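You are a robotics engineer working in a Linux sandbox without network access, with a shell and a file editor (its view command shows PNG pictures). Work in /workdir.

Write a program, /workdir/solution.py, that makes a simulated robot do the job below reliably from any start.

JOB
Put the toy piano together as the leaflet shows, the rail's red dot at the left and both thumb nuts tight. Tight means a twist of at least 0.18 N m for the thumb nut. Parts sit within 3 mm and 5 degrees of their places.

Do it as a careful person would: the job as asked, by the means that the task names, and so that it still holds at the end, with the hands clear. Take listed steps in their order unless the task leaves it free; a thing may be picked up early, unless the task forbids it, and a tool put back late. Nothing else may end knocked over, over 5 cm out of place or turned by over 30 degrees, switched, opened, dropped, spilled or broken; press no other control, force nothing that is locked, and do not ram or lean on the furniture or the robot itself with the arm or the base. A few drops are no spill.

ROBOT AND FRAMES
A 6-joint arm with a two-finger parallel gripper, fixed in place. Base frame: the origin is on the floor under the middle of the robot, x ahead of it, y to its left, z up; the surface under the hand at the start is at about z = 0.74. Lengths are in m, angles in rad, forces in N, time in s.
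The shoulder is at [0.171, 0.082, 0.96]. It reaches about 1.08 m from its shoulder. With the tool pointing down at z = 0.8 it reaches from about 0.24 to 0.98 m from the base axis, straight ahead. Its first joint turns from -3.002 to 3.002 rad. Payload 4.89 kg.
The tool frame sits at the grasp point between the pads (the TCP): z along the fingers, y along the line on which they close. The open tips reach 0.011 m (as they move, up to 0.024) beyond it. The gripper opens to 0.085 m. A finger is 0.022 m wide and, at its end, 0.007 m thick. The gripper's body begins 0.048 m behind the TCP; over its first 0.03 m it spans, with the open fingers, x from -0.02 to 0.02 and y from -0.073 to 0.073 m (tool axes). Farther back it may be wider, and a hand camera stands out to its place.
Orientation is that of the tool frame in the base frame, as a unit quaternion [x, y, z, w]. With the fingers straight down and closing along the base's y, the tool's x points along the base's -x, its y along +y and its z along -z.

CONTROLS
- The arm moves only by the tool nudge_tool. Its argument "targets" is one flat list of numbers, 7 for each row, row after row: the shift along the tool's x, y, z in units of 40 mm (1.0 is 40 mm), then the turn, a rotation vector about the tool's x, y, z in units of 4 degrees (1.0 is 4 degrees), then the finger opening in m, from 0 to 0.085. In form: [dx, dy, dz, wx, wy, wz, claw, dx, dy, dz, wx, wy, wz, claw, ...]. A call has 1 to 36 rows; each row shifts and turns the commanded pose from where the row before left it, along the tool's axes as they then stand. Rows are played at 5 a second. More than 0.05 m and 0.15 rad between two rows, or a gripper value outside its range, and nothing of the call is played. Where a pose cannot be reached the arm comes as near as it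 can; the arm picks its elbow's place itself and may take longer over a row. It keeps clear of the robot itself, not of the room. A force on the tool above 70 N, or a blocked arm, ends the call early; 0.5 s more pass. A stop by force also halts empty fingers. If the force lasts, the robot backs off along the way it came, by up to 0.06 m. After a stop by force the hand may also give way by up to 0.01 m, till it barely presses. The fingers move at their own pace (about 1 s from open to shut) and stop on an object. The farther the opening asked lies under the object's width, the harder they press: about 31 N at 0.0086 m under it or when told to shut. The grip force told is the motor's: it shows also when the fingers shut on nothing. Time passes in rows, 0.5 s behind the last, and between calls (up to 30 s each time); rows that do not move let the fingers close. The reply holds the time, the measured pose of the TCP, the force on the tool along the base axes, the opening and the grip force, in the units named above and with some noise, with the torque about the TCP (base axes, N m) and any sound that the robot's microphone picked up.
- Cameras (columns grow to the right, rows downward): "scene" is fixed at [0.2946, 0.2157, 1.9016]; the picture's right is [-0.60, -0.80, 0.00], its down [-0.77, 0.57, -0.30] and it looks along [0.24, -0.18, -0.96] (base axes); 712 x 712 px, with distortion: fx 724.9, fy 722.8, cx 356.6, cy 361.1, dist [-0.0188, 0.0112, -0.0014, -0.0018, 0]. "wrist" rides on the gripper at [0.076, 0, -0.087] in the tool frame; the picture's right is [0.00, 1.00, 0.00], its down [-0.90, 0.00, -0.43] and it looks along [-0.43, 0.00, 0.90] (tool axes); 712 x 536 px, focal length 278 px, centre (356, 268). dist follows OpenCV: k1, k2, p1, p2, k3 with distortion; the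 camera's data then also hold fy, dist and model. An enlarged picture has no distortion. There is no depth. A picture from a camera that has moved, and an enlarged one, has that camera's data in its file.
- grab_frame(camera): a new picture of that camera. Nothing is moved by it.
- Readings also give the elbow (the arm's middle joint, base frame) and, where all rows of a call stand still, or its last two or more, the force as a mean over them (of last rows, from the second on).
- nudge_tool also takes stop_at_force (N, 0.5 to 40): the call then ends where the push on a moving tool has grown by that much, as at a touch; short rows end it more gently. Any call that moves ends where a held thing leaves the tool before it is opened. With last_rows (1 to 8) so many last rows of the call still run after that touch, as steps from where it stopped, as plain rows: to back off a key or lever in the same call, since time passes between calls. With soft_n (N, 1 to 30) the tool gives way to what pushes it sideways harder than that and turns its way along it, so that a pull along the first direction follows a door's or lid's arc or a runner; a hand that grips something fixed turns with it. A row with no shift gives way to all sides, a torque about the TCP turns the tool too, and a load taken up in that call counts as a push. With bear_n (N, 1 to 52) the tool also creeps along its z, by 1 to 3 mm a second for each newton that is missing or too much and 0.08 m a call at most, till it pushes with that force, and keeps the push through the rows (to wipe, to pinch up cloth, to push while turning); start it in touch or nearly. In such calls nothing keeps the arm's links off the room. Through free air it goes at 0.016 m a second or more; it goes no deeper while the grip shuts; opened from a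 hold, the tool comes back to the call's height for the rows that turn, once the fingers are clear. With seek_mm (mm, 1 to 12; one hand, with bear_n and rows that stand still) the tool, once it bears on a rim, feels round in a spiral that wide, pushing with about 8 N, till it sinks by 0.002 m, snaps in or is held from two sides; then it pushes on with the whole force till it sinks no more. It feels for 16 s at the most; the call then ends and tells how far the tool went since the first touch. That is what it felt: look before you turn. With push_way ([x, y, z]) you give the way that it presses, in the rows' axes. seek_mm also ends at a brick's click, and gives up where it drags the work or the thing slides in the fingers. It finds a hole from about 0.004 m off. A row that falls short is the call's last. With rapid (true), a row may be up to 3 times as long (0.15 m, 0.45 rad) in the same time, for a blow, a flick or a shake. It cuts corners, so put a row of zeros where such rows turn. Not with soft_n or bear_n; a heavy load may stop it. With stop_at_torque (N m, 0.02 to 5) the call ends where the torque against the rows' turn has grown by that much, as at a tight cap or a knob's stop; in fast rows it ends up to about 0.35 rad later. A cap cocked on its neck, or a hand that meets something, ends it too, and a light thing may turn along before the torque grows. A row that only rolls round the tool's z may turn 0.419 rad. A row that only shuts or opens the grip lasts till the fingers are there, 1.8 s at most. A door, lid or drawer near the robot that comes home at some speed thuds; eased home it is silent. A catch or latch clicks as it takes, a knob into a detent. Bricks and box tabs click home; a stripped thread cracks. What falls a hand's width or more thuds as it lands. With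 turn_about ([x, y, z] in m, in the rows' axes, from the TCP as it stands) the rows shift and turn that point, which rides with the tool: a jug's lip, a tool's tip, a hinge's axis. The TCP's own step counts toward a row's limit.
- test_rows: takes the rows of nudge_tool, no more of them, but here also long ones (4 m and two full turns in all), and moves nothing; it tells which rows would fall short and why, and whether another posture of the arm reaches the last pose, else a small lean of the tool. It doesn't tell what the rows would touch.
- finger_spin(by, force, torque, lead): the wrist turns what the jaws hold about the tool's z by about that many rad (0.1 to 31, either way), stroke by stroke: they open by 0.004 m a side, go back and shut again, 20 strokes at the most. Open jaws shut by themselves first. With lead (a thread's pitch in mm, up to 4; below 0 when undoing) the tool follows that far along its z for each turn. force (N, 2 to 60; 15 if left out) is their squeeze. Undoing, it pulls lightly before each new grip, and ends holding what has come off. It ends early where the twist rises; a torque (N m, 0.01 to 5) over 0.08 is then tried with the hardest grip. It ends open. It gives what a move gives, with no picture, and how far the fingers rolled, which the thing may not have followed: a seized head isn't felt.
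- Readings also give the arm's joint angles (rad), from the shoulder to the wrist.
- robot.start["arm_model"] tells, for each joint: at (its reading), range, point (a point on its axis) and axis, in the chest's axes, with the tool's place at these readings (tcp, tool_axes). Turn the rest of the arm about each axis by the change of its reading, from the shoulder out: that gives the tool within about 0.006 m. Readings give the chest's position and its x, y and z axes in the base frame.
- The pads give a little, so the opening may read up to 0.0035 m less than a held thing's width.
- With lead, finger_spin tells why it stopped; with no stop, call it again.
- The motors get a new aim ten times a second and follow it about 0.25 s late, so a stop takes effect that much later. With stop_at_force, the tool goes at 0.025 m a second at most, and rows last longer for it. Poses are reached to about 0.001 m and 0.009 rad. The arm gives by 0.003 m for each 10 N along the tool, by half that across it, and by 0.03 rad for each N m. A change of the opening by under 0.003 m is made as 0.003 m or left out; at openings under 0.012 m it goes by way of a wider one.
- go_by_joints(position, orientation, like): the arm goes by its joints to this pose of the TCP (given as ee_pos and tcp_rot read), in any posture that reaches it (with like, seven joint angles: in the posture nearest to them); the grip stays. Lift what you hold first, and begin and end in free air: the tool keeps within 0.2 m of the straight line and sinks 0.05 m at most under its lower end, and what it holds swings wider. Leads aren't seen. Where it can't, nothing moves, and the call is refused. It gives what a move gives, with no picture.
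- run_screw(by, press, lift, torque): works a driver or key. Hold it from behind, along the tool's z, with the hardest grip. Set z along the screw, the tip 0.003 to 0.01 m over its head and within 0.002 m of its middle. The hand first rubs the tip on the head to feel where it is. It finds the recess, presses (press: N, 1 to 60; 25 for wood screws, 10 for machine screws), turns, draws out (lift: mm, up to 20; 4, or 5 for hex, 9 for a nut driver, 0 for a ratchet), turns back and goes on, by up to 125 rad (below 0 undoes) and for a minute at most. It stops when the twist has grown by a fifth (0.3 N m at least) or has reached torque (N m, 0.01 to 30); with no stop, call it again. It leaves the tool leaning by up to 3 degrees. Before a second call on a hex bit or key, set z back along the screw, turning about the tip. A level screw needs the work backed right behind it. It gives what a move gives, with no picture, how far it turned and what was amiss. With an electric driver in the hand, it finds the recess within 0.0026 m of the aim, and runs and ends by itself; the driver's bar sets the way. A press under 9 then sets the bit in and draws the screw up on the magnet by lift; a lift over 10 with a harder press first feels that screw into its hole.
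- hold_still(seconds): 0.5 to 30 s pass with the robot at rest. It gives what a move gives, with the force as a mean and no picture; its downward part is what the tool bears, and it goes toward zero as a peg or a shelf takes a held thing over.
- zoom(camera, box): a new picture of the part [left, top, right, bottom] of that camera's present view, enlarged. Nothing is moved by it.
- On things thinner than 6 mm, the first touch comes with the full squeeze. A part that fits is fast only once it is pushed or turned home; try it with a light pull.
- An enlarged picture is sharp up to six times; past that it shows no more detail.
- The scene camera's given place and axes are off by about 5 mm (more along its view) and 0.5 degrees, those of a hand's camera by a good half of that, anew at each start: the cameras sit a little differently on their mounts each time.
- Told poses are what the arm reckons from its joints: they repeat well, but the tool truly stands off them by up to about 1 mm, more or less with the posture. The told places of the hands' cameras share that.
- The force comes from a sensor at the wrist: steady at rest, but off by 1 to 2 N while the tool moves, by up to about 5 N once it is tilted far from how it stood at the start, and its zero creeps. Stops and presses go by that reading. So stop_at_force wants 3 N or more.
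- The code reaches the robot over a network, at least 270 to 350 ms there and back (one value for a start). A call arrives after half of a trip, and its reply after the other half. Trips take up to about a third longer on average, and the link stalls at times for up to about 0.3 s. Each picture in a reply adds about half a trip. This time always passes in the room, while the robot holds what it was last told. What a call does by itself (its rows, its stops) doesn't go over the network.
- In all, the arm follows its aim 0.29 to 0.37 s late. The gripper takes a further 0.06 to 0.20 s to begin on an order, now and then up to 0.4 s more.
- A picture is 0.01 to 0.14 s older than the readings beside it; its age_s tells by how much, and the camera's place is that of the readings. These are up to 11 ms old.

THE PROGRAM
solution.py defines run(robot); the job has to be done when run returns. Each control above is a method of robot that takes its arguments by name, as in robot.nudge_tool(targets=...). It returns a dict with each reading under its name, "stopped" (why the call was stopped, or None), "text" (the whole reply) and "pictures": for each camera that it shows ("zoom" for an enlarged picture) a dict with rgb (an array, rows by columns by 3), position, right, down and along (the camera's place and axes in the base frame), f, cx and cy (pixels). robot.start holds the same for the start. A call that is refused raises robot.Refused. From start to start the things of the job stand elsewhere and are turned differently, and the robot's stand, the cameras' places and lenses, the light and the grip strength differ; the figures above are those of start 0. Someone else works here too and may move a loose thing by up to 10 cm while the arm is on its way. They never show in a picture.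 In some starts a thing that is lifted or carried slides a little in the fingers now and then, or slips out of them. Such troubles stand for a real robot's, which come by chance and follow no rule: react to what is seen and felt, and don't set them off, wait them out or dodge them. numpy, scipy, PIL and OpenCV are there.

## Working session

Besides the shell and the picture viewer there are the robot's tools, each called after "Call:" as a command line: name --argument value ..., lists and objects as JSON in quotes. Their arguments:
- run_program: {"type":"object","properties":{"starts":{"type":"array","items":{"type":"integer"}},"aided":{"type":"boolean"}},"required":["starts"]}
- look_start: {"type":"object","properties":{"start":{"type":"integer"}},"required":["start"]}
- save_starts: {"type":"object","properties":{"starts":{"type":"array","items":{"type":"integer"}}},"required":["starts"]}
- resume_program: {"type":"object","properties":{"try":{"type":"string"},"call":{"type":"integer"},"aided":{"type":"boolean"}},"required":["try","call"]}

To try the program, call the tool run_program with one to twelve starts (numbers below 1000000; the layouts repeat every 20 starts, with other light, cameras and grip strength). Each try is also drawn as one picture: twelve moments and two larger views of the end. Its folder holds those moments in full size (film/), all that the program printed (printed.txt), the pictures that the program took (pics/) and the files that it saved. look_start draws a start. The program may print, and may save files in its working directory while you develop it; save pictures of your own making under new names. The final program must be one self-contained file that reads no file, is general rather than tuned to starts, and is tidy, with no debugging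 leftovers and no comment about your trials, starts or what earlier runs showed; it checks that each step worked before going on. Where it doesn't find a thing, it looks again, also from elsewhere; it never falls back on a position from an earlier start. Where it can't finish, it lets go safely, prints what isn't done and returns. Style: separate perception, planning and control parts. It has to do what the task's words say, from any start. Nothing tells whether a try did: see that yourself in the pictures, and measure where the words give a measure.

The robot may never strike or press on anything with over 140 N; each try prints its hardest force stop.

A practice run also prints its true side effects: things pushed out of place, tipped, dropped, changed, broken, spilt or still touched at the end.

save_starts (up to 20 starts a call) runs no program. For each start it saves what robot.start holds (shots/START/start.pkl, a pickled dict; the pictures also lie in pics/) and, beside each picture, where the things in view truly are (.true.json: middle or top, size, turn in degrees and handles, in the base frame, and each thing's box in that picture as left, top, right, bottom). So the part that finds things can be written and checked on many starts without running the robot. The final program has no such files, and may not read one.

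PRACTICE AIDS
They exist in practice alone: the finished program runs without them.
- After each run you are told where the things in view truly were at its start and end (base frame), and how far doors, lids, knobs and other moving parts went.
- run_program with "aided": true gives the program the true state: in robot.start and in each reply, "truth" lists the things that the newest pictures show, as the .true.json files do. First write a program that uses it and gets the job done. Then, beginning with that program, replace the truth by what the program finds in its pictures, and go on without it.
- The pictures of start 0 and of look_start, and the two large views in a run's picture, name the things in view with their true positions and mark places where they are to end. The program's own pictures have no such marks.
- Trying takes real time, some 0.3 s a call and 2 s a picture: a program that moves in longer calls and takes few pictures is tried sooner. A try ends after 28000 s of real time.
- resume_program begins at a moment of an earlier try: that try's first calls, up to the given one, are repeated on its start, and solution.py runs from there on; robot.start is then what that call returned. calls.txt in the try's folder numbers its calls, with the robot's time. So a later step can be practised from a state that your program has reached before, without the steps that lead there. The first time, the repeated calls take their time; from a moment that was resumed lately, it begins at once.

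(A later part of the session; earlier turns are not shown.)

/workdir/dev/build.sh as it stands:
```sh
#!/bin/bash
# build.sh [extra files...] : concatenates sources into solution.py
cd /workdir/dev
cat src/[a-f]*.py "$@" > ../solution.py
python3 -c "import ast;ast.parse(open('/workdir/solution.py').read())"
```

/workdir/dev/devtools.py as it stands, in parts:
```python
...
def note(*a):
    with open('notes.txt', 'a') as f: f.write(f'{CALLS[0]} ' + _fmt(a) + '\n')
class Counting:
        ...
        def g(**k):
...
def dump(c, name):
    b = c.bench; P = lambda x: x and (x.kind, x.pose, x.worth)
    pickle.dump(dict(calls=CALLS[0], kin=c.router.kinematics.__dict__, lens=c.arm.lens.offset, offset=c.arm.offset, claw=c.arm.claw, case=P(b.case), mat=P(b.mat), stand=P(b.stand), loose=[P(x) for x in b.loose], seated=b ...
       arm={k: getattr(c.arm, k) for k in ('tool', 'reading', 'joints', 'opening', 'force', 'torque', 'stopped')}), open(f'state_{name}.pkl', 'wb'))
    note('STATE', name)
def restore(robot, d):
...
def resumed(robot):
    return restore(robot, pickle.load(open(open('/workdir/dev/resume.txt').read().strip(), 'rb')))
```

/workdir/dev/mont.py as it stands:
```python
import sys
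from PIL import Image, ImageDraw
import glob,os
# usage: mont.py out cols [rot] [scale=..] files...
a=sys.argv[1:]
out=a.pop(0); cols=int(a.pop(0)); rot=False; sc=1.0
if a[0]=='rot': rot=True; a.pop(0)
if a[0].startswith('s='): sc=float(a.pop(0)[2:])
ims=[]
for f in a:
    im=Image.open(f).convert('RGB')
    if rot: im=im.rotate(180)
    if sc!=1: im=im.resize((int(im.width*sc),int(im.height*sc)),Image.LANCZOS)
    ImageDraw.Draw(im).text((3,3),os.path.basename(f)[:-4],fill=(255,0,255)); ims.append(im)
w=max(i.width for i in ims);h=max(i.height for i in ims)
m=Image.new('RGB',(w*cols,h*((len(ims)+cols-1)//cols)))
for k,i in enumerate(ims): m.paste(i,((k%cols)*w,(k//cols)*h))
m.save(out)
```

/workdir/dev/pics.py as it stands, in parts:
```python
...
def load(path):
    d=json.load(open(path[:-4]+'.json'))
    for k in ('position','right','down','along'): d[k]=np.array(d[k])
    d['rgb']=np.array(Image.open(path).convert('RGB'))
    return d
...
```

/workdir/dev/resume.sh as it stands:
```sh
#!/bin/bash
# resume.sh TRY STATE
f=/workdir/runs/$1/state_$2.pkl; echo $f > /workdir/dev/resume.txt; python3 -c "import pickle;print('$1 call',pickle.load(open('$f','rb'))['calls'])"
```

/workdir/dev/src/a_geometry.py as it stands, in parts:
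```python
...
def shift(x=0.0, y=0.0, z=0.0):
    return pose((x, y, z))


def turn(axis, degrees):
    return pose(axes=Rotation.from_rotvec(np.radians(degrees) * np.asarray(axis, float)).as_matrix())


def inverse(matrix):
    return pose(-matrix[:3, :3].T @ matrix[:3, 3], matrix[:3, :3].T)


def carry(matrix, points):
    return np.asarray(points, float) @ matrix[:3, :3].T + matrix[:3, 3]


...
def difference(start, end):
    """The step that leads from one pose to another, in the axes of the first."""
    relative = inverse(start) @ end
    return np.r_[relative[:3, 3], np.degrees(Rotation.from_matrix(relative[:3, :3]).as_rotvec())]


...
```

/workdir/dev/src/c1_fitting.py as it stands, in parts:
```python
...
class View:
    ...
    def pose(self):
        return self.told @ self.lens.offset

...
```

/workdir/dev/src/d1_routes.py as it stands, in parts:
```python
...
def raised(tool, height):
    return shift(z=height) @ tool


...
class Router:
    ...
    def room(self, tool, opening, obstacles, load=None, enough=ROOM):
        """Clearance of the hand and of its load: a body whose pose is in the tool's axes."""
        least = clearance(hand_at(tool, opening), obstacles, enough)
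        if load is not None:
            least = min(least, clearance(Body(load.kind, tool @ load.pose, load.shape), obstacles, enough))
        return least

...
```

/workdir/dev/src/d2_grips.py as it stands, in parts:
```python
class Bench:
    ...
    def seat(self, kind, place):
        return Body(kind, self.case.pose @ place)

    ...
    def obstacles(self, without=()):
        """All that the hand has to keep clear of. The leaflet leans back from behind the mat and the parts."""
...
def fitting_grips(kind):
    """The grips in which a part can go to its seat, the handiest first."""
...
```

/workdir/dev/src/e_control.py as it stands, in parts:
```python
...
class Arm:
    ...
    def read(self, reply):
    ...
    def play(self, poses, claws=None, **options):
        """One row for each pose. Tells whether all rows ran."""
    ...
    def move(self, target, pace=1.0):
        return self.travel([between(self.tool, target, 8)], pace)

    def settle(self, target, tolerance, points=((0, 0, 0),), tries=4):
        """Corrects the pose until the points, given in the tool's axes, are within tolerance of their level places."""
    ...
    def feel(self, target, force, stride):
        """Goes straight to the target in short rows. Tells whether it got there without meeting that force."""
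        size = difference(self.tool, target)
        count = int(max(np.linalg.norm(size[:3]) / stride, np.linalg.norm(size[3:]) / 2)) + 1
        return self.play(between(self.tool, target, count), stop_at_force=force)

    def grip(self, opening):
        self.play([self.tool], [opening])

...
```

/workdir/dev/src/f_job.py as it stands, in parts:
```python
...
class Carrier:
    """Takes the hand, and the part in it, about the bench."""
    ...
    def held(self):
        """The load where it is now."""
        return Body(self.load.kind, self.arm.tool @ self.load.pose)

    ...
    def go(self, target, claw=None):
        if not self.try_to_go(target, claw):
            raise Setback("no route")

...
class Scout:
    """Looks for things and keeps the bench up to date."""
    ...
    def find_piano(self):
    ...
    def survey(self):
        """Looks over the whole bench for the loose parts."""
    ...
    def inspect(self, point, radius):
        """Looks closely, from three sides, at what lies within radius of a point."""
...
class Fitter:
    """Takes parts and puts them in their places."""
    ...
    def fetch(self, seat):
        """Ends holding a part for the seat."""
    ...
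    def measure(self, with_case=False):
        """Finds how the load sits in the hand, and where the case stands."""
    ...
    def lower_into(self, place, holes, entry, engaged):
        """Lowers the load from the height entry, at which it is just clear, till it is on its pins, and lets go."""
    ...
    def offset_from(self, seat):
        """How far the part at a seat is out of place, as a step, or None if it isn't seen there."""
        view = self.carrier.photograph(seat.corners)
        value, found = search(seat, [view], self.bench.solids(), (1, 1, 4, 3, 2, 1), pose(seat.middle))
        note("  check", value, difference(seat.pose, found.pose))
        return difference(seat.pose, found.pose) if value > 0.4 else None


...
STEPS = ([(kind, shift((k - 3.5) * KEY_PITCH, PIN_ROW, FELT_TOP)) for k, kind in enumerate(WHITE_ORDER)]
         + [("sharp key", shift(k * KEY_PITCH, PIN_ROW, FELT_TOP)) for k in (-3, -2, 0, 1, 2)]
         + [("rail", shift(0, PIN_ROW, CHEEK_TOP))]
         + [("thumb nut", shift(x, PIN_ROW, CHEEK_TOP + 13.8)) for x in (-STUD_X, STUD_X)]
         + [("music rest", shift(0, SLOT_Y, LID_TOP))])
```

```bash
cd /workdir; d=$(ls -d runs/* | tail -1); grep -v "STATE\|take\| case" $d/notes.txt | cut -c1-110
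```

```text
53 == 1 twin-notched key
55 seen twin-notched key 0.99 [-0.14 -0.05 0.27 0.10 -0.02 0.22]
60    STOP stopped in row 5: the held thing left the tool; the commanded pose is now the measured one
60 SETBACK stopped on the way: stopped in row 5: the held thing left the tool; the commanded pose is now the m
66 found 1 of 1 twin- 0.82 [-154.0 -70.0 10.0] [-1.0 -0.1 -0.0]
68 seen twin-notched key 0.99 [0.12 0.03 0.31 0.12 0.00 0.09]
74   held 0.88 [0.37 -0.02 0.02 -0.01 -0.09 -0.01] [-0.40 0.20 0.00]
76   aim True 1 [0.3 -0.1 19.6 0.0 -0.1 19.6]
77   low True [-0.2 0.4 14.4 -0.6 0.4 13.8] [-3.2 -0.9 2.1] [-0.02 -0.08 -0.06]
80   check 0.95 [0.4 0.3 0.7 -0.1 -0.4 0.3]
80 == 2 left-notched key
82 seen left-notched key 0.97 [0.21 -0.35 -0.02 -0.03 -0.02 0.17]
88   held 0.93 [0.5 -0.1 -1.0 -0.1 0.1 -0.0] [0.00 0.30 0.20]
92   aim True 3 [0.3 -0.1 19.0 0.4 -0.1 19.2]
93   low True [0.3 -0.0 14.8 0.1 -0.0 14.3] [-2.7 -0.5 1.9] [-0.07 -0.07 -0.05]
96   check 0.96 [0.4 -0.7 0.9 -0.1 -0.5 -0.0]
96 == 3 right-notched key
98 seen right-notched key 0.97 [0.27 0.12 0.21 0.07 -0.00 0.09]
104   held 0.92 [0.3 -0.1 -1.0 -0.2 0.4 -0.1] [-0.50 0.30 0.20]
115   aim False 10 [-1.0 -0.1 18.7 -0.6 -0.1 18.9]
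116   low True [0.0 -0.1 13.8 0.2 -0.1 13.8] [0.20 0.30 0.00] [-0.04 0.04 0.00]
119   check 0.97 [0.2 -0.4 0.7 -0.0 0.1 0.1]
119 == 4 twin-notched key
121 seen twin-notched key 0.95 [-0.05 -0.24 0.01 -0.03 0.03 0.17]
127   held 0.91 [0.4 -0.1 -1.2 -0.1 0.5 0.1] [0.0 0.6 0.0]
138   aim False 10 [-0.3 0.4 19.1 -0.5 0.4 18.5]
139   low True [-0.3 -0.2 14.5 0.2 -0.2 14.3] [-1.1 -0.1 1.2] [-0.05 -0.10 -0.01]
142   check 0.93 [0.5 -0.2 1.0 -0.2 0.1 -0.2]
142 == 5 twin-notched key
144 seen twin-notched key 0.81 [0.00 0.44 0.31 0.04 0.00 0.01]
150   held 0.80 [-0.4 -0.2 0.5 0.1 -0.8 0.4] [0.4 0.2 -2.7]
152    STOP stopped in row 9: the force on the tool changed by as much as was asked; the commanded pose now li
152   down True [0.1 1.1 -0.2 -0.1 -0.2 -0.0] [0.0 0.3 -1.8]
156 seen twin-notched key 0.86 [-0.7 -0.0 -0.2 -0.2 0.3 0.0]
162   held 0.91 [0.26 -0.03 0.07 -0.20 -0.20 -0.08] [0.1 -0.1 -1.7]
164    STOP stopped in row 7: the force on the tool changed by as much as was asked; the commanded pose now li
164   down True [0.0 0.8 1.0 -0.2 0.0 0.1] [-0.2 0.1 -1.7]
169 seen twin-notched key 0.95 [-0.3 1.6 0.3 0.1 -0.0 0.0]
176   held 0.91 [0.7 -0.1 -1.3 -0.3 0.4 0.1] [-0.30 0.00 0.00]
177   aim True 0 [-0.1 -0.2 19.5 -0.1 -0.2 19.2]
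178   low True [0.2 -0.1 13.6 0.3 -0.1 13.4] [-0.8 -2.4 0.7] [-0.08 -0.03 -0.17]
181   check 0.95 [0.4 -0.9 1.7 -0.8 0.2 0.0]
181 == 6 left-notched key
183 seen left-notched key 0.99 [0.28 0.20 0.39 0.13 -0.01 0.09]
190   held 0.74 [0.4 -0.1 -0.1 0.5 -2.6 -0.1] [0.9 0.0 0.4]
192   aim True 1 [0.1 0.1 19.1 -0.1 0.1 19.1]
193    STOP stopped in row 3: the force on the tool changed by as much as was asked; the commanded pose now li
193   low False [0.2 -0.1 16.5 -0.1 -0.1 16.8] [1.2 -0.1 -1.1] [-0.03 0.04 -0.01]
195   held 0.92 [0.5 0.0 -0.8 -0.7 5.2 0.3] [1.9 0.5 -0.9]
197   aim True 1 [-0.3 -0.0 19.5 -0.3 -0.0 19.2]
198   low True [0.3 -0.5 13.3 0.4 -0.5 13.7] [-2.1 0.1 1.7] [0.09 0.14 0.07]
201   check 0.96 [0.7 -0.7 1.2 -0.1 0.3 -0.6]
201 == 7 plain key
203 seen plain key 0.96 [-0.09 -0.21 0.13 0.03 0.01 0.10]
209   held 0.92 [0.13 -0.02 -0.05 -0.02 -0.05 0.03] [0.50 -0.30 -0.20]
220   aim False 10 [-0.1 0.7 19.0 0.0 0.7 19.4]
221   low True [0.7 -0.3 13.5 0.7 -0.3 13.9] [0.20 -0.40 -0.10] [-0.04 0.04 -0.01]
224   check 0.97 [0.7 0.5 0.5 0.6 -0.2 -0.1]
224 == 8 sharp key
226 seen sharp key 0.83 [0.1 0.6 -0.0 -0.0 0.0 0.1]
233   held 0.76 [0.2 -0.1 -0.5 -0.4 -1.2 0.1] [0.6 0.0 0.4]
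244   aim False 10 [0.5 -0.4 19.7 0.4 -0.4 19.8]
245   low True [-0.2 -0.1 11.4 0.1 -0.1 11.5] [0.0 -0.8 0.5] [0.00 0.05 0.00]
248   check 0.64 [0.4 1.5 -1.7 1.1 -3.0 0.8]
248 == 9 sharp key
250 seen sharp key 0.77 [0.45 0.25 0.06 0.00 -0.09 0.27]
256   held 0.77 [-0.1 -0.2 -0.1 0.2 -1.3 0.1] [0.00 -0.30 0.30]
267   aim False 10 [0.1 -0.0 18.3 0.5 -0.0 18.7]
268    STOP stopped in row 4: the force on the tool changed by as much as was asked; the commanded pose now li
268   low False [0.4 0.1 15.9 0.7 0.1 15.6] [0.0 -0.3 0.6] [0.03 -0.02 0.02]
270   held 0.76 [0.06 0.00 -0.02 -0.02 -0.14 0.00] [0.10 0.00 -0.40]
274   aim True 3 [0.2 -0.0 18.5 0.0 -0.0 18.6]
275    STOP stopped in row 4: the force on the tool changed by as much as was asked; the commanded pose now li
275   low False [-0.1 -0.4 15.2 -0.2 -0.4 15.3] [-0.30 -0.20 -0.30] [0.03 -0.03 0.00]
277   held 0.75 [0.03 -0.01 -0.03 0.00 -0.13 -0.01] [-0.10 0.20 -0.30]
279   aim True 1 [0.2 -0.2 19.8 0.0 -0.2 19.7]
280   low True [0.1 -0.3 11.4 0.3 -0.3 11.8] [0.0 -0.6 0.5] [-0.06 -0.04 0.01]
283   check 0.66 [0.3 1.0 -1.2 0.7 -1.2 0.0]
283 == 10 sharp key
285 seen sharp key 0.51 [0.5 0.6 -0.0 -0.0 0.0 0.4]
291   held 0.78 [0.8 -0.1 -0.4 -0.1 -1.6 0.1] [-0.5 0.5 0.7]
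294   aim True 2 [0.2 0.1 19.5 0.1 0.1 19.5]
295   low True [0.3 0.0 11.8 0.6 0.0 11.8] [-0.1 0.3 0.7] [-0.02 -0.03 0.03]
298   check 0.66 [-0.02 0.01 0.05 -0.00 -0.20 -0.05]
298 == 11 sharp key
300 seen sharp key 0.72 [0.05 0.02 0.00 0.00 -0.02 -0.16]
306   held 0.74 [0.7 -0.1 -0.2 0.2 -0.9 0.1] [-0.3 0.4 0.8]
308   aim True 1 [0.4 -0.0 18.8 0.4 -0.0 18.6]
309    STOP stopped in row 4: the force on the tool changed by as much as was asked; the commanded pose now li
309   low False [-0.3 0.5 17.0 -0.3 0.5 16.7] [0.1 0.6 0.5] [-0.10 -0.01 0.02]
311   held 0.74 [0.03 -0.00 -0.05 -0.01 -0.27 -0.02] [0.1 1.0 0.0]
313   aim True 1 [0.2 0.1 18.8 -0.1 0.1 19.0]
314   low True [-0.3 0.2 11.9 -0.1 0.2 12.1] [0.0 1.2 0.8] [-0.18 0.01 0.03]
317   check 0.61 [-0.03 -0.02 -0.30 0.05 -0.00 0.04]
317 == 12 sharp key
319 seen sharp key 0.81 [0.1 -0.7 0.1 0.0 -0.0 -0.1]
326   held 0.80 [-0.1 -0.1 -0.7 -0.4 -0.4 -0.1] [0.0 0.6 0.4]
328   aim True 1 [-0.2 -0.4 19.3 -0.1 -0.4 19.4]
329    STOP stopped in row 4: the force on the tool changed by as much as was asked; the commanded pose now li
329   low False [0.3 -0.1 16.3 -0.1 -0.1 16.0] [0.6 0.5 0.8] [-0.08 0.05 0.02]
331   held 0.77 [0.0 -0.0 -0.4 -0.1 -1.4 0.1] [0.3 0.7 0.5]
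332   aim True 0 [0.1 0.2 18.6 0.0 0.2 18.5]
333   low True [0.1 0.0 11.3 0.1 0.0 11.1] [0.1 0.4 0.9] [-0.06 0.03 0.02]
336   check 0.71 [0.1 -0.4 0.8 0.0 -0.2 -0.1]
```

```bash
cd /workdir; cp -r dev/src backup/src_02; ls runs | tail -3; ls runs/015_start0 | tr '\n' ' '; cat dev/src/f_job.py | sed -n 95,215p
```

```text
013_start0
014_start0
015_start0
calls.txt film film.png notes.txt pics printed.txt solution.py state_1.pkl state_10.pkl state_11.pkl state_12.pkl state_2.pkl state_3.pkl state_4.pkl state_5.pkl state_6.pkl state_7.pkl state_8.pkl state_9.pkl texts.txt trace.txt             known = [kind for kind, _ in bench.seated] + [body.kind for body in bench.loose]
            count = family.count - sum(kind in family.kinds for kind in known)
            if count > 0:
                found = find_parts(family, count, chart, views, bench.mat, bench.solids())
                bench.loose += found
                note("found", len(found), "of", count, *[(b.kind[:5], b.worth, carry(inverse(bench.case.pose), b.middle).round(), b.pose[2, :3]) for b in found if count < 3 or b.worth < .75])


class Fitter:
    """Takes parts and puts them in their places."""

    def __init__(self, carrier):
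        self.carrier, self.arm, self.bench = carrier, carrier.arm, carrier.bench
        self.planner = Planner(carrier.router, self.bench)

    def fetch(self, seat):
        """Ends holding a part for the seat."""
        for _ in range(8):
            move = self.planner.next_move(seat)
            if move is None:
                raise Setback(f"no way to take a {seat.kind}")
            part, plan = move
            self.carrier.go(plan.tool @ shift(z=-Planner.STAND_OFF), plan.opening)
            view = self.carrier.photograph(part.corners)
            seen = recheck(part, [view], self.bench.solids(without=[part]))
            note("seen", seen and (seen.kind, seen.worth, difference(part.pose, seen.pose)))
            self.bench.loose.remove(part)
            if seen is None:
                raise Setback(f"the {part.kind} isn't where it was")
            same = min(alike(seen), key=lambda body: np.abs(difference(plan.body.pose, body.pose)[3:]).max())
            if seen.kind != part.kind or np.abs(difference(plan.body.pose, same.pose)).max() > 10:
                self.bench.loose.append(seen)
                continue
            self.take(same, plan.grip, same.pose @ inverse(plan.body.pose) @ plan.tool)
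            if plan.spot is None:
                return
            self.set_down(plan.spot)
        raise Setback(f"couldn't get a {seat.kind}")

    def take(self, body, grip, tool):
        arm, carrier = self.arm, self.carrier
        arm.move(tool @ shift(z=-22), 0.6)
        arm.settle(tool @ shift(z=-22), 0.9)
        if not arm.feel(tool, 8, 5):
            arm.move(arm.tool @ shift(z=-40), 0.5)
            raise Setback("the fingers met something")
        arm.settle(tool, 0.9)
        off = difference(tool, arm.tool) * (1, 0, 1, 0, 1, 0)
        arm.grip(max(0, grip.width - 9))
        note("take", off, arm.opening - grip.width, arm.force)
        if not -4.5 < arm.opening - grip.width < 2:
            arm.grip(min(FULL_OPENING, arm.opening + 10))
            arm.move(arm.tool @ shift(z=-40), 0.5)
            raise Setback("the grip failed")
        carrier.load, carrier.width = Body(body.kind, inverse(grip.tool @ step(off))), grip.width
        if not arm.move(raised(arm.tool, 25), 0.3):
            raise Setback(f"stopped on lifting: {arm.stopped}")

    def measure(self, with_case=False):
        """Finds how the load sits in the hand, and where the case stands."""
        carrier, bench = self.carrier, self.bench
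        held = carrier.held
        around = held.corners
        if with_case:
            around = np.vstack([around + offset for offset in box((-25, 25), (-25, 25), (-20, 0))])
        view = carrier.photograph(around)
        held, solids = carrier.held, bench.solids()
        pads = self.arm.tool @ shift(z=tip_reach(carrier.width) - 3)
        value, found = search(held, [view], solids, (2.5, 0.5, 1.5, 1.5, 3, 1), pads)
        note("  held", value, difference(pads, found.pose @ inverse(held.pose) @ pads), self.arm.force)
        if value < 0.4:
            raise Setback(f"the {held.kind} isn't seen in the hand")
        carrier.load = Body(held.kind, inverse(self.arm.tool) @ found.pose)
        if with_case:
            case = fit(bench.case, [view], [found, *solids[1:]], (1.5, 1.5, 0.3, 0.02, 0.02, 0.3), 4)
            note("  case", merit(case, [view], [found, *solids[1:]]), difference(bench.case.pose, case.pose))
            bench.case = case

    def let_go(self, margin):
        carrier = self.carrier
        self.arm.grip(min(FULL_OPENING, carrier.width + 2 * margin))
        carrier.load = carrier.width = None

    def set_down(self, spot):
        arm, carrier = self.arm, self.carrier
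        carrier.go(raised(spot.pose @ inverse(carrier.load.pose), 25))
        self.measure()
        tool = spot.pose @ inverse(carrier.load.pose)
        arm.move(raised(tool, 6), 0.4)
        touched = not arm.feel(raised(tool, -2), 4, 1)
        note("  down", touched, difference(spot.pose, carrier.held.pose), arm.force)
        self.let_go(5)
        arm.move(arm.tool @ shift(z=-35), 0.4)
        spot.worth = SURE
        self.bench.loose.append(spot)

    def lower_into(self, place, holes, entry, engaged):
        """Lowers the load from the height entry, at which it is just clear, till it is on its pins, and lets go."""
        arm, carrier, bench = self.arm, self.carrier, self.bench

        def over(height):
            return raised(bench.case.pose @ place @ inverse(carrier.load.pose), height)

        def where():
            return carry(inverse(bench.case.pose @ place) @ carrier.held.pose, holes) - holes

        carrier.go(over(entry + 12))
        for _ in range(4):
            self.measure(with_case=True)
            arm.feel(over(entry), 5, 4)
            n = CALLS[0]
            ok = arm.settle(over(entry), 0.5, carry(carrier.load.pose, holes), 10)
            note("  aim", ok, CALLS[0] - n, where())
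            free = arm.feel(over(engaged), 5, 2)
            note("  low", free, where(), arm.force, arm.torque)
            if where()[:, 2].max() < engaged + 1.5:
                self.let_go(2.5)
                arm.move(arm.tool @ shift(z=-45), 0.4)
                return
            arm.move(over(entry + 2), 0.3)
        raise Setback("it doesn't go in")
```

```bash
cd /workdir/runs/015_start0/pics; python3 /workdir/dev/mont.py /tmp/m.png 3 s=.7 $(ls *zoom.png | tail -4 | head -1) $(ls *zoom.png | tail -2)
```

```text
(no output)
```

View /tmp/m.png

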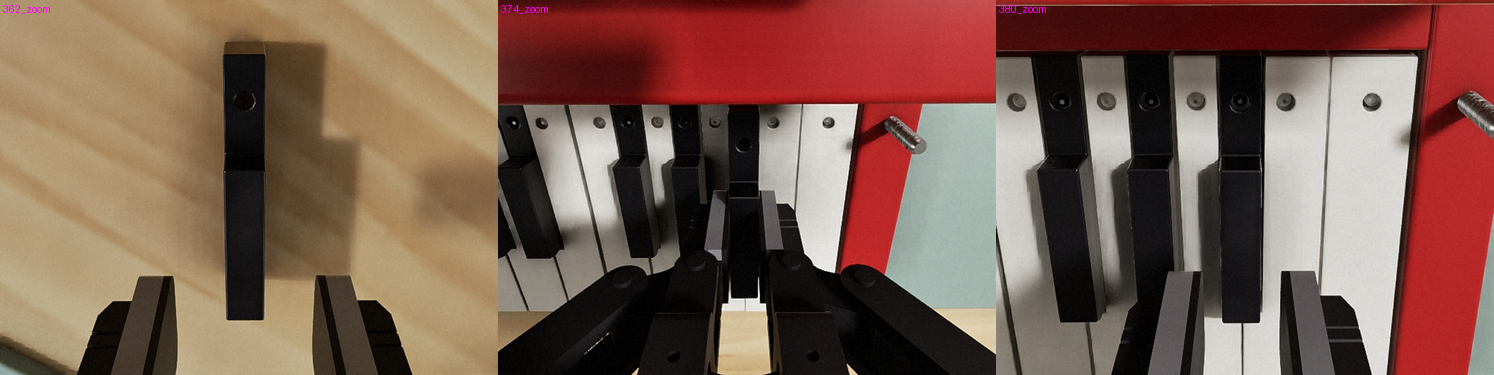

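```bash
cd /workdir; cat > dev/x2.py <<'E'

def run(robot):
    robot = Counting(robot); c = resumed(robot); s = Scout(c); f = Fitter(c); arm = c.arm; bench = c.bench
    def over(height):
        return raised(bench.case.pose @ place @ inverse(c.load.pose), height)
    kind, place = STEPS[13]
    f.fetch(c.bench.seat(kind, place)); dump(c, 'railheld')
    f.lower_into(place, np.array([(-107, 0, 0), (107, 0, 0)]), 29, 18)
    f.offset_from(c.bench.seat(kind, place)); c.bench.seated.append((kind, place)); dump(c, 13)
    kind, place = STEPS[14]
    f.fetch(c.bench.seat(kind, raised(place, 12)))
    c.go(over(26)); f.measure(True); arm.feel(over(15), 5, 3); arm.settle(over(15), 0.4, carry(c.load.pose, [(0, 0, 0)]), 10); f.measure(True)
    note('aim', difference(bench.case.pose @ place, c.held.pose)); dump(c, 'nut')
    free = arm.feel(over(2), 5, 1)
    note('low', free, difference(bench.case.pose @ place, c.held.pose), arm.force); f.measure(); dump(c, 'nutlow')
E
dev/resume.sh 015_start0 12; dev/build.sh devtools.py x2.py
```

```text
015_start0 call 336
```

Call:
resume_program --try "015_start0" --call 336

```text
start 0: the program ran to its end; ended at 677 s after 34 calls; force stops 1, the hardest at 74 N; side effects: tp nut1 is still touched; picture: runs/016_start0/film.png
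truly, at the start (base frame, m): toy piano case middle [0.629, 0.025, 0.819], turned -90.0 degrees; right-notched piano key middle [0.565, -0.194, 0.757], turned -88.0 degrees; twin-notched piano key middle [0.563, 0.19, 0.757], turned -92.0 degrees; left-notched piano key middle [0.562, 0.348, 0.757], turned -88.0 degrees; right-notched piano key middle [0.563, 0.243, 0.757], turned -92.0 degrees; twin-notched piano key middle [0.566, -0.3, 0.757], turned -88.0 degrees; twin-notched piano key middle [0.562, 0.296, 0.757], turned -92.0 degrees; left-notched piano key middle [0.565, -0.141, 0.757], turned -88.0 degrees; plain piano key middle [0.565, -0.246, 0.757], turned -92.0 degrees; sharp piano key middle [0.395, 0.413, 0.754], turned 124.0 degrees; sharp piano key middle [0.588, 0.41, 0.763], turned 94.0 degrees; sharp piano key middle [0.562, 0.471, 0.763], turned -89.0 degrees; sharp piano key middle [0.389, -0.266, 0.754], turned -145.0 degrees; sharp piano key middle [0.531, -0.4, 0.763], turned -77.0 degrees; key rail middle [0.689, -0.303, 0.756], turned -84.0 degrees; music rest middle [0.678, 0.265, 0.787], turned -90.0 degrees
truly, at the end (base frame, m): toy piano case middle [0.629, 0.026, 0.819], turned -90.0 degrees; right-notched piano key middle [0.565, -0.194, 0.757], turned -88.0 degrees; twin-notched piano key middle [0.593, 0.084, 0.773], turned -89.0 degrees; left-notched piano key middle [0.562, 0.348, 0.757], turned -88.0 degrees; right-notched piano key middle [0.594, 0.107, 0.773], turned -89.0 degrees; twin-notched piano key middle [0.565, -0.287, 0.757], turned -88.0 degrees; twin-notched piano key middle [0.563, 0.296, 0.757], turned -92.0 degrees; plain piano key middle [0.566, -0.237, 0.757], turned -100.0 degrees; sharp piano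 key middle [0.395, 0.413, 0.754], turned 124.0 degrees; sharp piano key middle [0.588, 0.41, 0.763], turned 94.0 degrees; sharp piano key middle [0.562, 0.471, 0.763], turned -89.0 degrees; sharp piano key middle [0.389, -0.266, 0.754], turned -145.0 degrees; sharp piano key middle [0.531, -0.398, 0.763], turned -77.0 degrees; key rail middle [0.641, 0.025, 0.79], turned -90.0 degrees; music rest middle [0.678, 0.265, 0.787], turned -90.0 degrees; thumb nut middle [0.641, 0.133, 0.81], turned -17.0 degrees
```

```bash
cd /workdir; d=$(ls -d runs/* | tail -1); cut -c1-130 $d/notes.txt; cd $d/pics; python3 /workdir/dev/mont.py /tmp/m.png 4 s=.6 $(ls *zoom.png | tail -8)
```

```text
338 seen rail 1.01 [0.8 -0.3 0.1 -0.1 -0.2 -0.0]
341 take [-0.02 0.00 -0.13 0.00 -0.06 0.00] 0.20 [0.0 0.6 -0.8]
342 STATE railheld
344   held 0.94 [0.5 -0.0 0.1 0.3 0.2 -0.2] [-0.4 0.1 -1.7]
344   case 0.64 [0.5 0.7 -0.1 0.0 -0.0 0.1]
354   aim True 9 [-0.2 0.2 28.6 -0.2 0.2 28.5]
355   low True [-0.3 0.1 18.4 -0.3 0.3 17.9] [0.5 0.9 -1.7] [-0.09 0.07 0.08]
358   check 0.92 [0.6 -0.9 1.3 0.3 -0.2 0.0]
358 STATE 13
360 seen thumb nut 0.84 [0.1 0.2 0.0 0.0 -0.0 -0.8]
363 take [0.0 -0.0 0.2 -0.0 0.5 -0.0] 0.30 [-0.2 0.0 1.1]
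366   held 0.73 [0.26 -0.01 0.04 -0.01 -0.08 0.00] [-0.2 0.9 0.3]
366   case 0.14 [-0.8 0.2 0.0 0.0 0.0 -0.1]
368   held 0.73 [0.04 -0.01 -0.01 -0.00 -0.04 0.00] [-0.2 0.6 0.5]
368   case 0.14 [-0.01 0.06 0.00 0.00 0.00 -0.03]
368 aim [-0.2 -0.3 14.5 0.3 0.3 0.0]
368 STATE nut
369    STOP stopped in row 10: the force on the tool changed by as much as was asked; the commanded pose now lies on the row's lin
369 low False [-0.1 -0.8 6.1 0.1 -0.2 0.0] [-0.1 1.0 -1.5]
370   held 0.80 [0.28 -0.01 0.04 -0.01 -0.09 0.00] [-0.1 1.0 -1.5]
370 STATE nutlow
```

View /tmp/m.png

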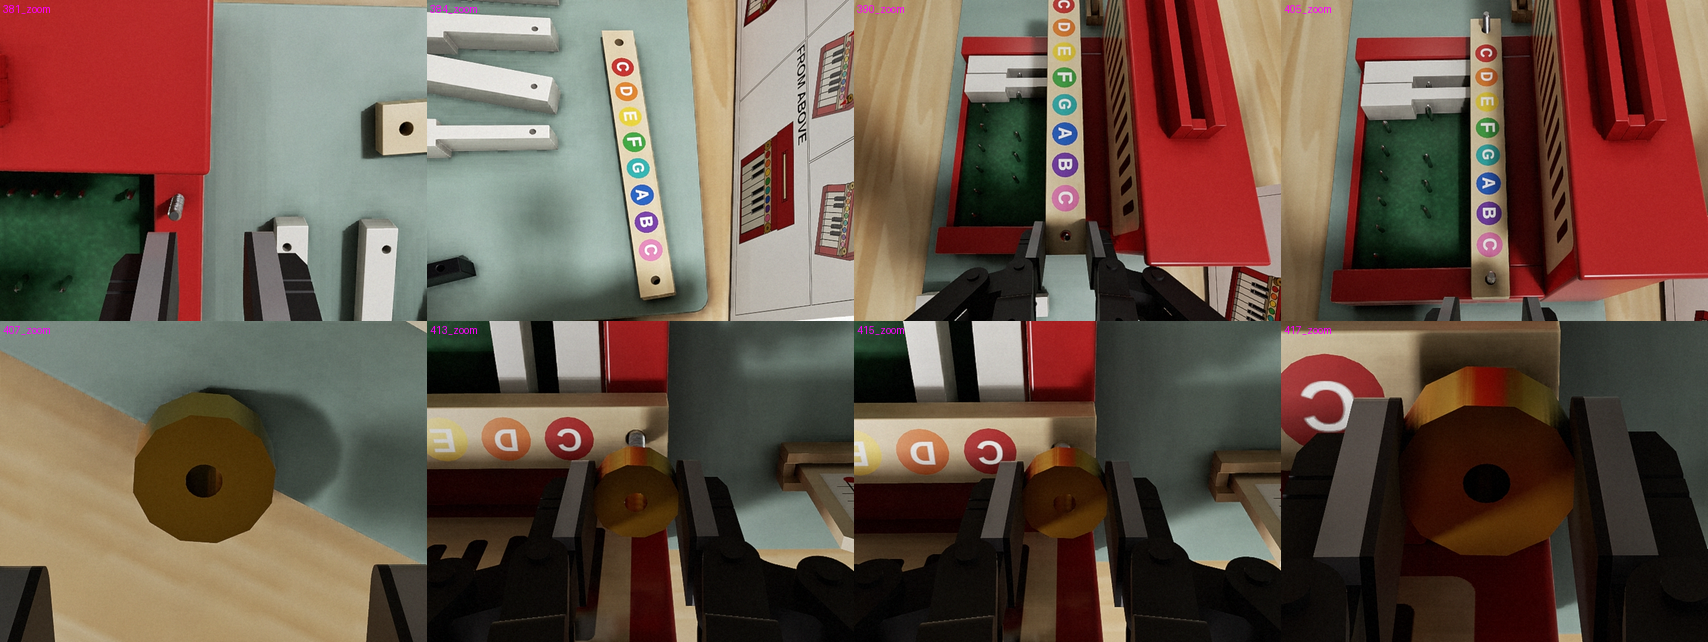

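```bash
cd /workdir; cat > /tmp/t.py <<'E'
exec(open('/workdir/dev/lib.py').read())
exec(open('/workdir/dev/devtools.py').read())
c=restore(None,pickle.load(open('/workdir/runs/016_start0/state_nutlow.pkl','rb'))); b=c.bench
obs=b.obstacles(); g=fitting_grips('thumb nut')[0]
for k in (14,15):
  for h in (0,6):
    T=raised(b.case.pose@STEPS[k][1],h)@g.tool
    print(k,h,[(a,round(float(min(c.router.room(T@turn(Z,a),o,[b.case]) for o in (25,31))),1)) for a in range(-70,71,10)])
E
OMP_NUM_THREADS=1 python3 /tmp/t.py
cat > dev/x2.py <<'E'

def run(robot):
    robot = Counting(robot)
    c = Carrier(robot); s = Scout(c); s.find_piano(); s.survey(); dump(c, 'survey'); f = Fitter(c); arm = c.arm; bench = c.bench
    def over(height):
        return raised(bench.case.pose @ place @ inverse(c.load.pose), height)
    for k in (13, 14):
      kind, place = STEPS[k]
      for _ in range(3):
        try:
            f.fetch(c.bench.seat(kind, raised(place, 12 * (k == 14))))
            if k == 13:
                f.lower_into(place, np.array([(-107, 0, 0), (107, 0, 0)]), 29, 18); f.offset_from(c.bench.seat(kind, place)); c.bench.seated.append((kind, place))
            else:
                c.go(over(26)); f.measure(True); arm.feel(over(15), 5, 3); arm.settle(over(15), 0.4, carry(c.load.pose, [(0, 0, 0)]), 10)
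                free = arm.feel(over(2), 5, 1)
                note('low', free, difference(bench.case.pose @ place, c.held.pose), arm.force); dump(c, 'nutlow')
            break
        except Setback as e:
            note('SETBACK', e)
            if c.load and c.arm.opening > c.width - 4: raise
            p = c.held.middle if c.load else c.arm.tool[:3, 3]; c.load = c.width = None; s.inspect(p, 110)
    # manual strokes
    T = arm.tool
    arm.play([T @ turn(Z, 15)]); note('roll', arm.force, arm.torque)
    for n in range(8):
        arm.grip(31); arm.play([T @ turn(Z, 0), T @ turn(Z, -15)]); arm.grip(16); note('shut', arm.opening, arm.force, arm.torque)
        arm.play([T @ turn(Z, 0), T @ turn(Z, 15)], stop_at_torque=0.2); note('roll', arm.opening, arm.force, arm.torque, difference(T, arm.tool))
    arm.grip(31); arm.play([T @ turn(Z, 0), T @ turn(Z, -10)])
    r = robot.finger_spin(by=0.4, lead=1.0); arm.read(r); note(r['text'].split('\n')[-1], difference(T, arm.tool))
    arm.move(arm.tool @ shift(z=-45), 0.4); f.offset_from(c.bench.seat(kind, raised(place, 5)))
E
dev/build.sh devtools.py x2.py
```

```text
14 0 [(-70, -12.5), (-60, -11.6), (-50, -8.8), (-40, -7.4), (-30, -3.7), (-20, 1.9), (-10, 10.0), (0, 10.0), (10, 10.0), (20, 7.8), (30, 4.0), (40, 3.0), (50, -0.3), (60, -5.5), (70, -8.1)]
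14 6 [(-70, -10.3), (-60, -10.2), (-50, -7.2), (-40, -7.0), (-30, -2.9), (-20, 2.9), (-10, 9.8), (0, 10.0), (10, 10.0), (20, 7.4), (30, 4.0), (40, 2.3), (50, -1.8), (60, -6.5), (70, -8.1)]
15 0 [(-70, -8.1), (-60, -5.5), (-50, -0.3), (-40, 3.0), (-30, 4.0), (-20, 7.8), (-10, 10.0), (0, 10.0), (10, 10.0), (20, 1.9), (30, -3.7), (40, -7.4), (50, -8.8), (60, -11.6), (70, -12.5)]
15 6 [(-70, -8.1), (-60, -6.5), (-50, -1.8), (-40, 2.3), (-30, 4.0), (-20, 7.4), (-10, 10.0), (0, 10.0), (10, 9.8), (20, 2.9), (30, -2.9), (40, -7.0), (50, -7.2), (60, -10.2), (70, -10.3)]
```

Call:
run_program --starts '[0]'

```text
start 0: the program ran to its end; ended at 217 s after 108 calls; force stops 0; side effects: none; picture: runs/017_start0/film.png
truly, at the start (base frame, m): toy piano case middle [0.629, 0.025, 0.819], turned -90.0 degrees; right-notched piano key middle [0.565, -0.194, 0.757], turned -88.0 degrees; twin-notched piano key middle [0.563, 0.19, 0.757], turned -92.0 degrees; left-notched piano key middle [0.562, 0.348, 0.757], turned -88.0 degrees; right-notched piano key middle [0.563, 0.243, 0.757], turned -92.0 degrees; twin-notched piano key middle [0.566, -0.3, 0.757], turned -88.0 degrees; twin-notched piano key middle [0.562, 0.296, 0.757], turned -92.0 degrees; left-notched piano key middle [0.565, -0.141, 0.757], turned -88.0 degrees; plain piano key middle [0.565, -0.246, 0.757], turned -92.0 degrees; sharp piano key middle [0.395, 0.413, 0.754], turned 124.0 degrees; sharp piano key middle [0.588, 0.41, 0.763], turned 94.0 degrees; sharp piano key middle [0.562, 0.471, 0.763], turned -89.0 degrees; sharp piano key middle [0.389, -0.266, 0.754], turned -145.0 degrees; sharp piano key middle [0.531, -0.4, 0.763], turned -77.0 degrees; key rail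 middle [0.689, -0.303, 0.756], turned -84.0 degrees; music rest middle [0.678, 0.265, 0.787], turned -90.0 degrees
truly, at the end (base frame, m): toy piano case middle [0.629, 0.026, 0.819], turned -90.0 degrees; right-notched piano key middle [0.565, -0.194, 0.757], turned -88.0 degrees; twin-notched piano key middle [0.563, 0.19, 0.757], turned -92.0 degrees; left-notched piano key middle [0.562, 0.348, 0.757], turned -88.0 degrees; right-notched piano key middle [0.563, 0.243, 0.757], turned -92.0 degrees; twin-notched piano key middle [0.566, -0.3, 0.757], turned -88.0 degrees; twin-notched piano key middle [0.562, 0.296, 0.757], turned -92.0 degrees; left-notched piano key middle [0.565, -0.141, 0.757], turned -88.0 degrees; plain piano key middle [0.565, -0.246, 0.757], turned -92.0 degrees; sharp piano key middle [0.395, 0.413, 0.754], turned 124.0 degrees; sharp piano key middle [0.588, 0.41, 0.763], turned 94.0 degrees; sharp piano key middle [0.562, 0.471, 0.763], turned -89.0 degrees; sharp piano key middle [0.389, -0.266, 0.754], turned -145.0 degrees; sharp piano key middle [0.531, -0.4, 0.763], turned -77.0 degrees; key rail middle [0.642, 0.026, 0.79], turned -90.0 degrees; music rest middle [0.678, 0.265, 0.787], turned -90.0 degrees
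```

```bash
cd /workdir; d=$(ls -d runs/* | tail -1); cut -c1-330 $d/notes.txt
```

```text
12 case 0.77 [0.4 0.8 -7.4 -0.2 0.3 0.3]
36 found 1 of 1 rail 0.94 [328.0 58.0 8.0] [0.0 0.0 1.0]
36 found 8 of 8
36 found 5 of 5
36 found 2 of 2 thumb 0.88 [-350.0 68.0 7.0] [-0.0 -0.0 1.0] thumb 0.81 [-251.0 105.0 7.0] [-0.0 0.0 1.0]
36 found 1 of 1 music 0.92 [-240.0 49.0 38.0] [0.0 -0.0 1.0]
36 STATE survey
38 seen rail 1.00 [0.7 -0.4 0.1 -0.1 -0.1 0.0]
42 take [-0.32 0.00 0.04 0.00 0.06 0.00] 0.20 [-0.1 0.7 -1.7]
45   held 0.92 [0.18 -0.01 0.07 0.08 -0.08 -0.04] [0.0 -0.6 4.3]
45   case 0.68 [0.37 -0.29 -0.07 0.00 -0.00 0.02]
46    STOP stopped in row 3: the force on the tool changed by as much as was asked; the commanded pose now lies on the row's line, as far along as the tool got
56   aim False 10 [0.3 0.8 29.5 0.3 0.1 29.4]
57   low True [-0.1 -0.5 16.6 -0.1 0.2 17.7] [-0.3 0.2 -2.2] [0.06 -0.03 0.01]
60   check 0.92 [-0.1 -0.7 1.2 0.4 -0.2 0.0]
62 seen thumb nut 0.86 [0.2 -0.3 0.0 -0.0 0.0 179.3]
65 take [-0.1 0.0 -0.5 0.0 -0.0 -0.0] 0.30 [-0.30 0.40 0.20]
68   held 0.72 [0.16 -0.01 0.02 -0.01 -0.07 0.00] [-0.6 0.0 0.3]
68   case 0.16 [-0.9 0.3 0.0 0.0 0.0 -0.1]
70    STOP stopped in row 9: the force on the tool changed by as much as was asked; the commanded pose now lies on the row's line, as far along as the tool got
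70 low False [0.0 0.1 7.3 0.2 -0.1 0.0] [-0.6 0.2 0.2]
70 STATE nutlow
71 roll [-0.30 -0.10 -0.20] [0.02 -0.04 0.01]
74 shut 25.30 [-0.6 1.1 0.2] [0.01 -0.04 0.00]
75 roll 25.30 [-0.7 -0.2 0.3] [-0.02 -0.10 0.05] [-0.1 -0.4 0.0 0.0 0.0 15.1]
78 shut 25.30 [0.10 0.40 0.20] [-0.02 0.03 0.01]
79 roll 25.30 [-0.4 -0.7 0.2] [-0.04 -0.03 0.04] [-0.1 -0.5 0.0 0.0 0.0 14.9]
82 shut 25.30 [0.7 -2.6 0.3] [-0.05 -0.01 0.00]
83 roll 25.30 [2.0 -2.4 0.5] [-0.01 -0.05 0.03] [-0.4 -0.5 0.7 0.1 0.0 15.3]
86 shut 25.30 [-0.6 2.2 0.5] [0.04 -0.01 0.01]
87 roll 25.30 [0.10 -0.30 0.30] [-0.01 0.01 0.00] [-0.1 -0.3 0.1 0.1 -0.2 15.2]
90 shut 25.30 [-0.6 2.4 0.1] [0.07 0.01 0.01]
91 roll 25.30 [-0.7 -0.3 2.1] [-0.02 -0.03 0.03] [-0.3 -0.4 -0.7 -0.1 0.0 14.8]
94 shut 25.30 [1.9 -0.7 0.2] [-0.05 -0.06 0.00]
95 roll 25.30 [-0.1 -2.1 -2.1] [-0.06 0.02 -0.03] [-0.4 -0.1 0.6 0.0 0.0 15.0]
98 shut 25.30 [-0.7 1.8 0.5] [0.00 -0.09 0.01]
99 roll 25.30 [0.0 0.3 -2.4] [-0.06 -0.07 0.00] [0.4 -0.3 0.5 -0.1 0.0 15.2]
102 shut 25.30 [-0.8 2.2 0.3] [0.10 -0.03 0.02]
103 roll 25.30 [-3.7 2.3 3.2] [0.04 -0.01 0.02] [0.3 -0.1 -0.2 0.1 0.1 15.0]
106 strokes: 1 [-1.2 -0.5 0.6 0.1 0.0 12.9]
108   check 0.80 [-0.4 -0.7 1.2 0.8 0.5 0.4]
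```

```bash
cd /workdir; d=runs/017_start0; grep -A16 "^106 " $d/texts.txt | cut -c1-300; sed -n 68,108p $d/calls.txt | awk '{printf "%s:%s ",$1,$2}'; echo; grep "^4[3-7] \|^69 \|^70 " $d/trace.txt | cut -c1-190; cd $d/pics; python3 /workdir/dev/mont.py /tmp/m.png 4 s=.6 $(ls *zoom.png | tail -6 | sed -n '2p;3p;5p;6p')
```

```text
106 time: 214.2
ee_pos: [0.6438, 0.1324, 0.833]
tcp_rot: [0.111, 0.994, -0.002, 0.001]
force: [0.2, 0.5, 0.2]
mean force: [-0.09, 0.34, 0.18]
torque: [-0.05, 0.04, 0.02]
grip_width: 0.0384
finger_force: 0.0
joint angles: [-0.002, 0.473, 0.0, 1.836, 2.307, 1.574, 0.222]
elbow: [0.253, 0.0071, 1.3383]
chest position: [-0.0001, -0.0002, 0.9602]
chest axes: [[1.0, 0.0, 0.0], [0.0, 1.0, 0.0], [0.0, 0.0, 1.0]]
fingers rolled: 0.401
strokes: 1
107 time: 216.1
ee_pos: [0.6429, 0.133, 0.8781]
tcp_rot: [0.111, 0.994, -0.002, 0.001]
68:149.3 69:151.5 70:154.2 71:155.3 72:156.6 73:157.9 74:159.4 75:160.7 76:162.7 77:164.0 78:165.5 79:166.8 80:168.1 81:169.4 82:170.9 83:172.8 84:174.8 85:176.1 86:177.6 87:178.9 88:180.8 89:182.1 90:183.8 91:185.1 92:186.6 93:187.9 94:189.4 95:191.6 96:193.7 97:195.0 98:196.5 99:198.7 100:201.0 101:202.3 102:203.8 103:205.2 104:206.9 105:208.2 106:214.2 107:216.1 108:216.4 
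43 nudge_tool 4 [15.3 0.4 -19.7] [0.00 0.00 0.00] 16.80 -> [700.9 -421.0 802.1] 26.00 [0.0 0.5 -2.9] [0.07 0.00 0.01] None{}
44 nudge_tool 24 [289.5 -42.9 163.6] [-2.7 0.2 5.1] 16.80 -> [642.3 -94.0 852.9] 26.00 [0.0 -0.6 4.3] [0.04 -0.23 -0.02] None{}
46 nudge_tool 4 [-8.8 0.1 11.1] [0.33 0.12 0.45] 16.80 -> [641.5 -93.8 848.2] 26.00 [-0.5 -1.4 -2.2] [0.11 -0.04 -0.06] stopped in row 3: the force on the tool changed by as much as was aske
47 nudge_tool 1 [-6.1 1.0 7.3] [-0.28 0.22 -0.02] 16.80 -> [643.1 -93.5 839.4] 26.00 [-0.5 0.3 -2.4] [0.06 -0.07 -0.01] None{}
69 nudge_tool 4 [-0.5 0.9 11.1] [0.20 -0.28 0.03] 16.20 -> [642.8 132.8 841.2] 25.50 [-0.8 0.1 -0.4] [0.00 -0.13 0.01] None{'stop_at_force': 5}
70 nudge_tool 13 [0.1 0.1 12.9] [-0.15 0.18 0.03] 16.20 -> [642.7 132.9 833.6] 25.30 [-0.6 0.2 0.2] [-0.02 -0.09 0.01] stopped in row 9: the force on the tool changed by as much as was asked
```

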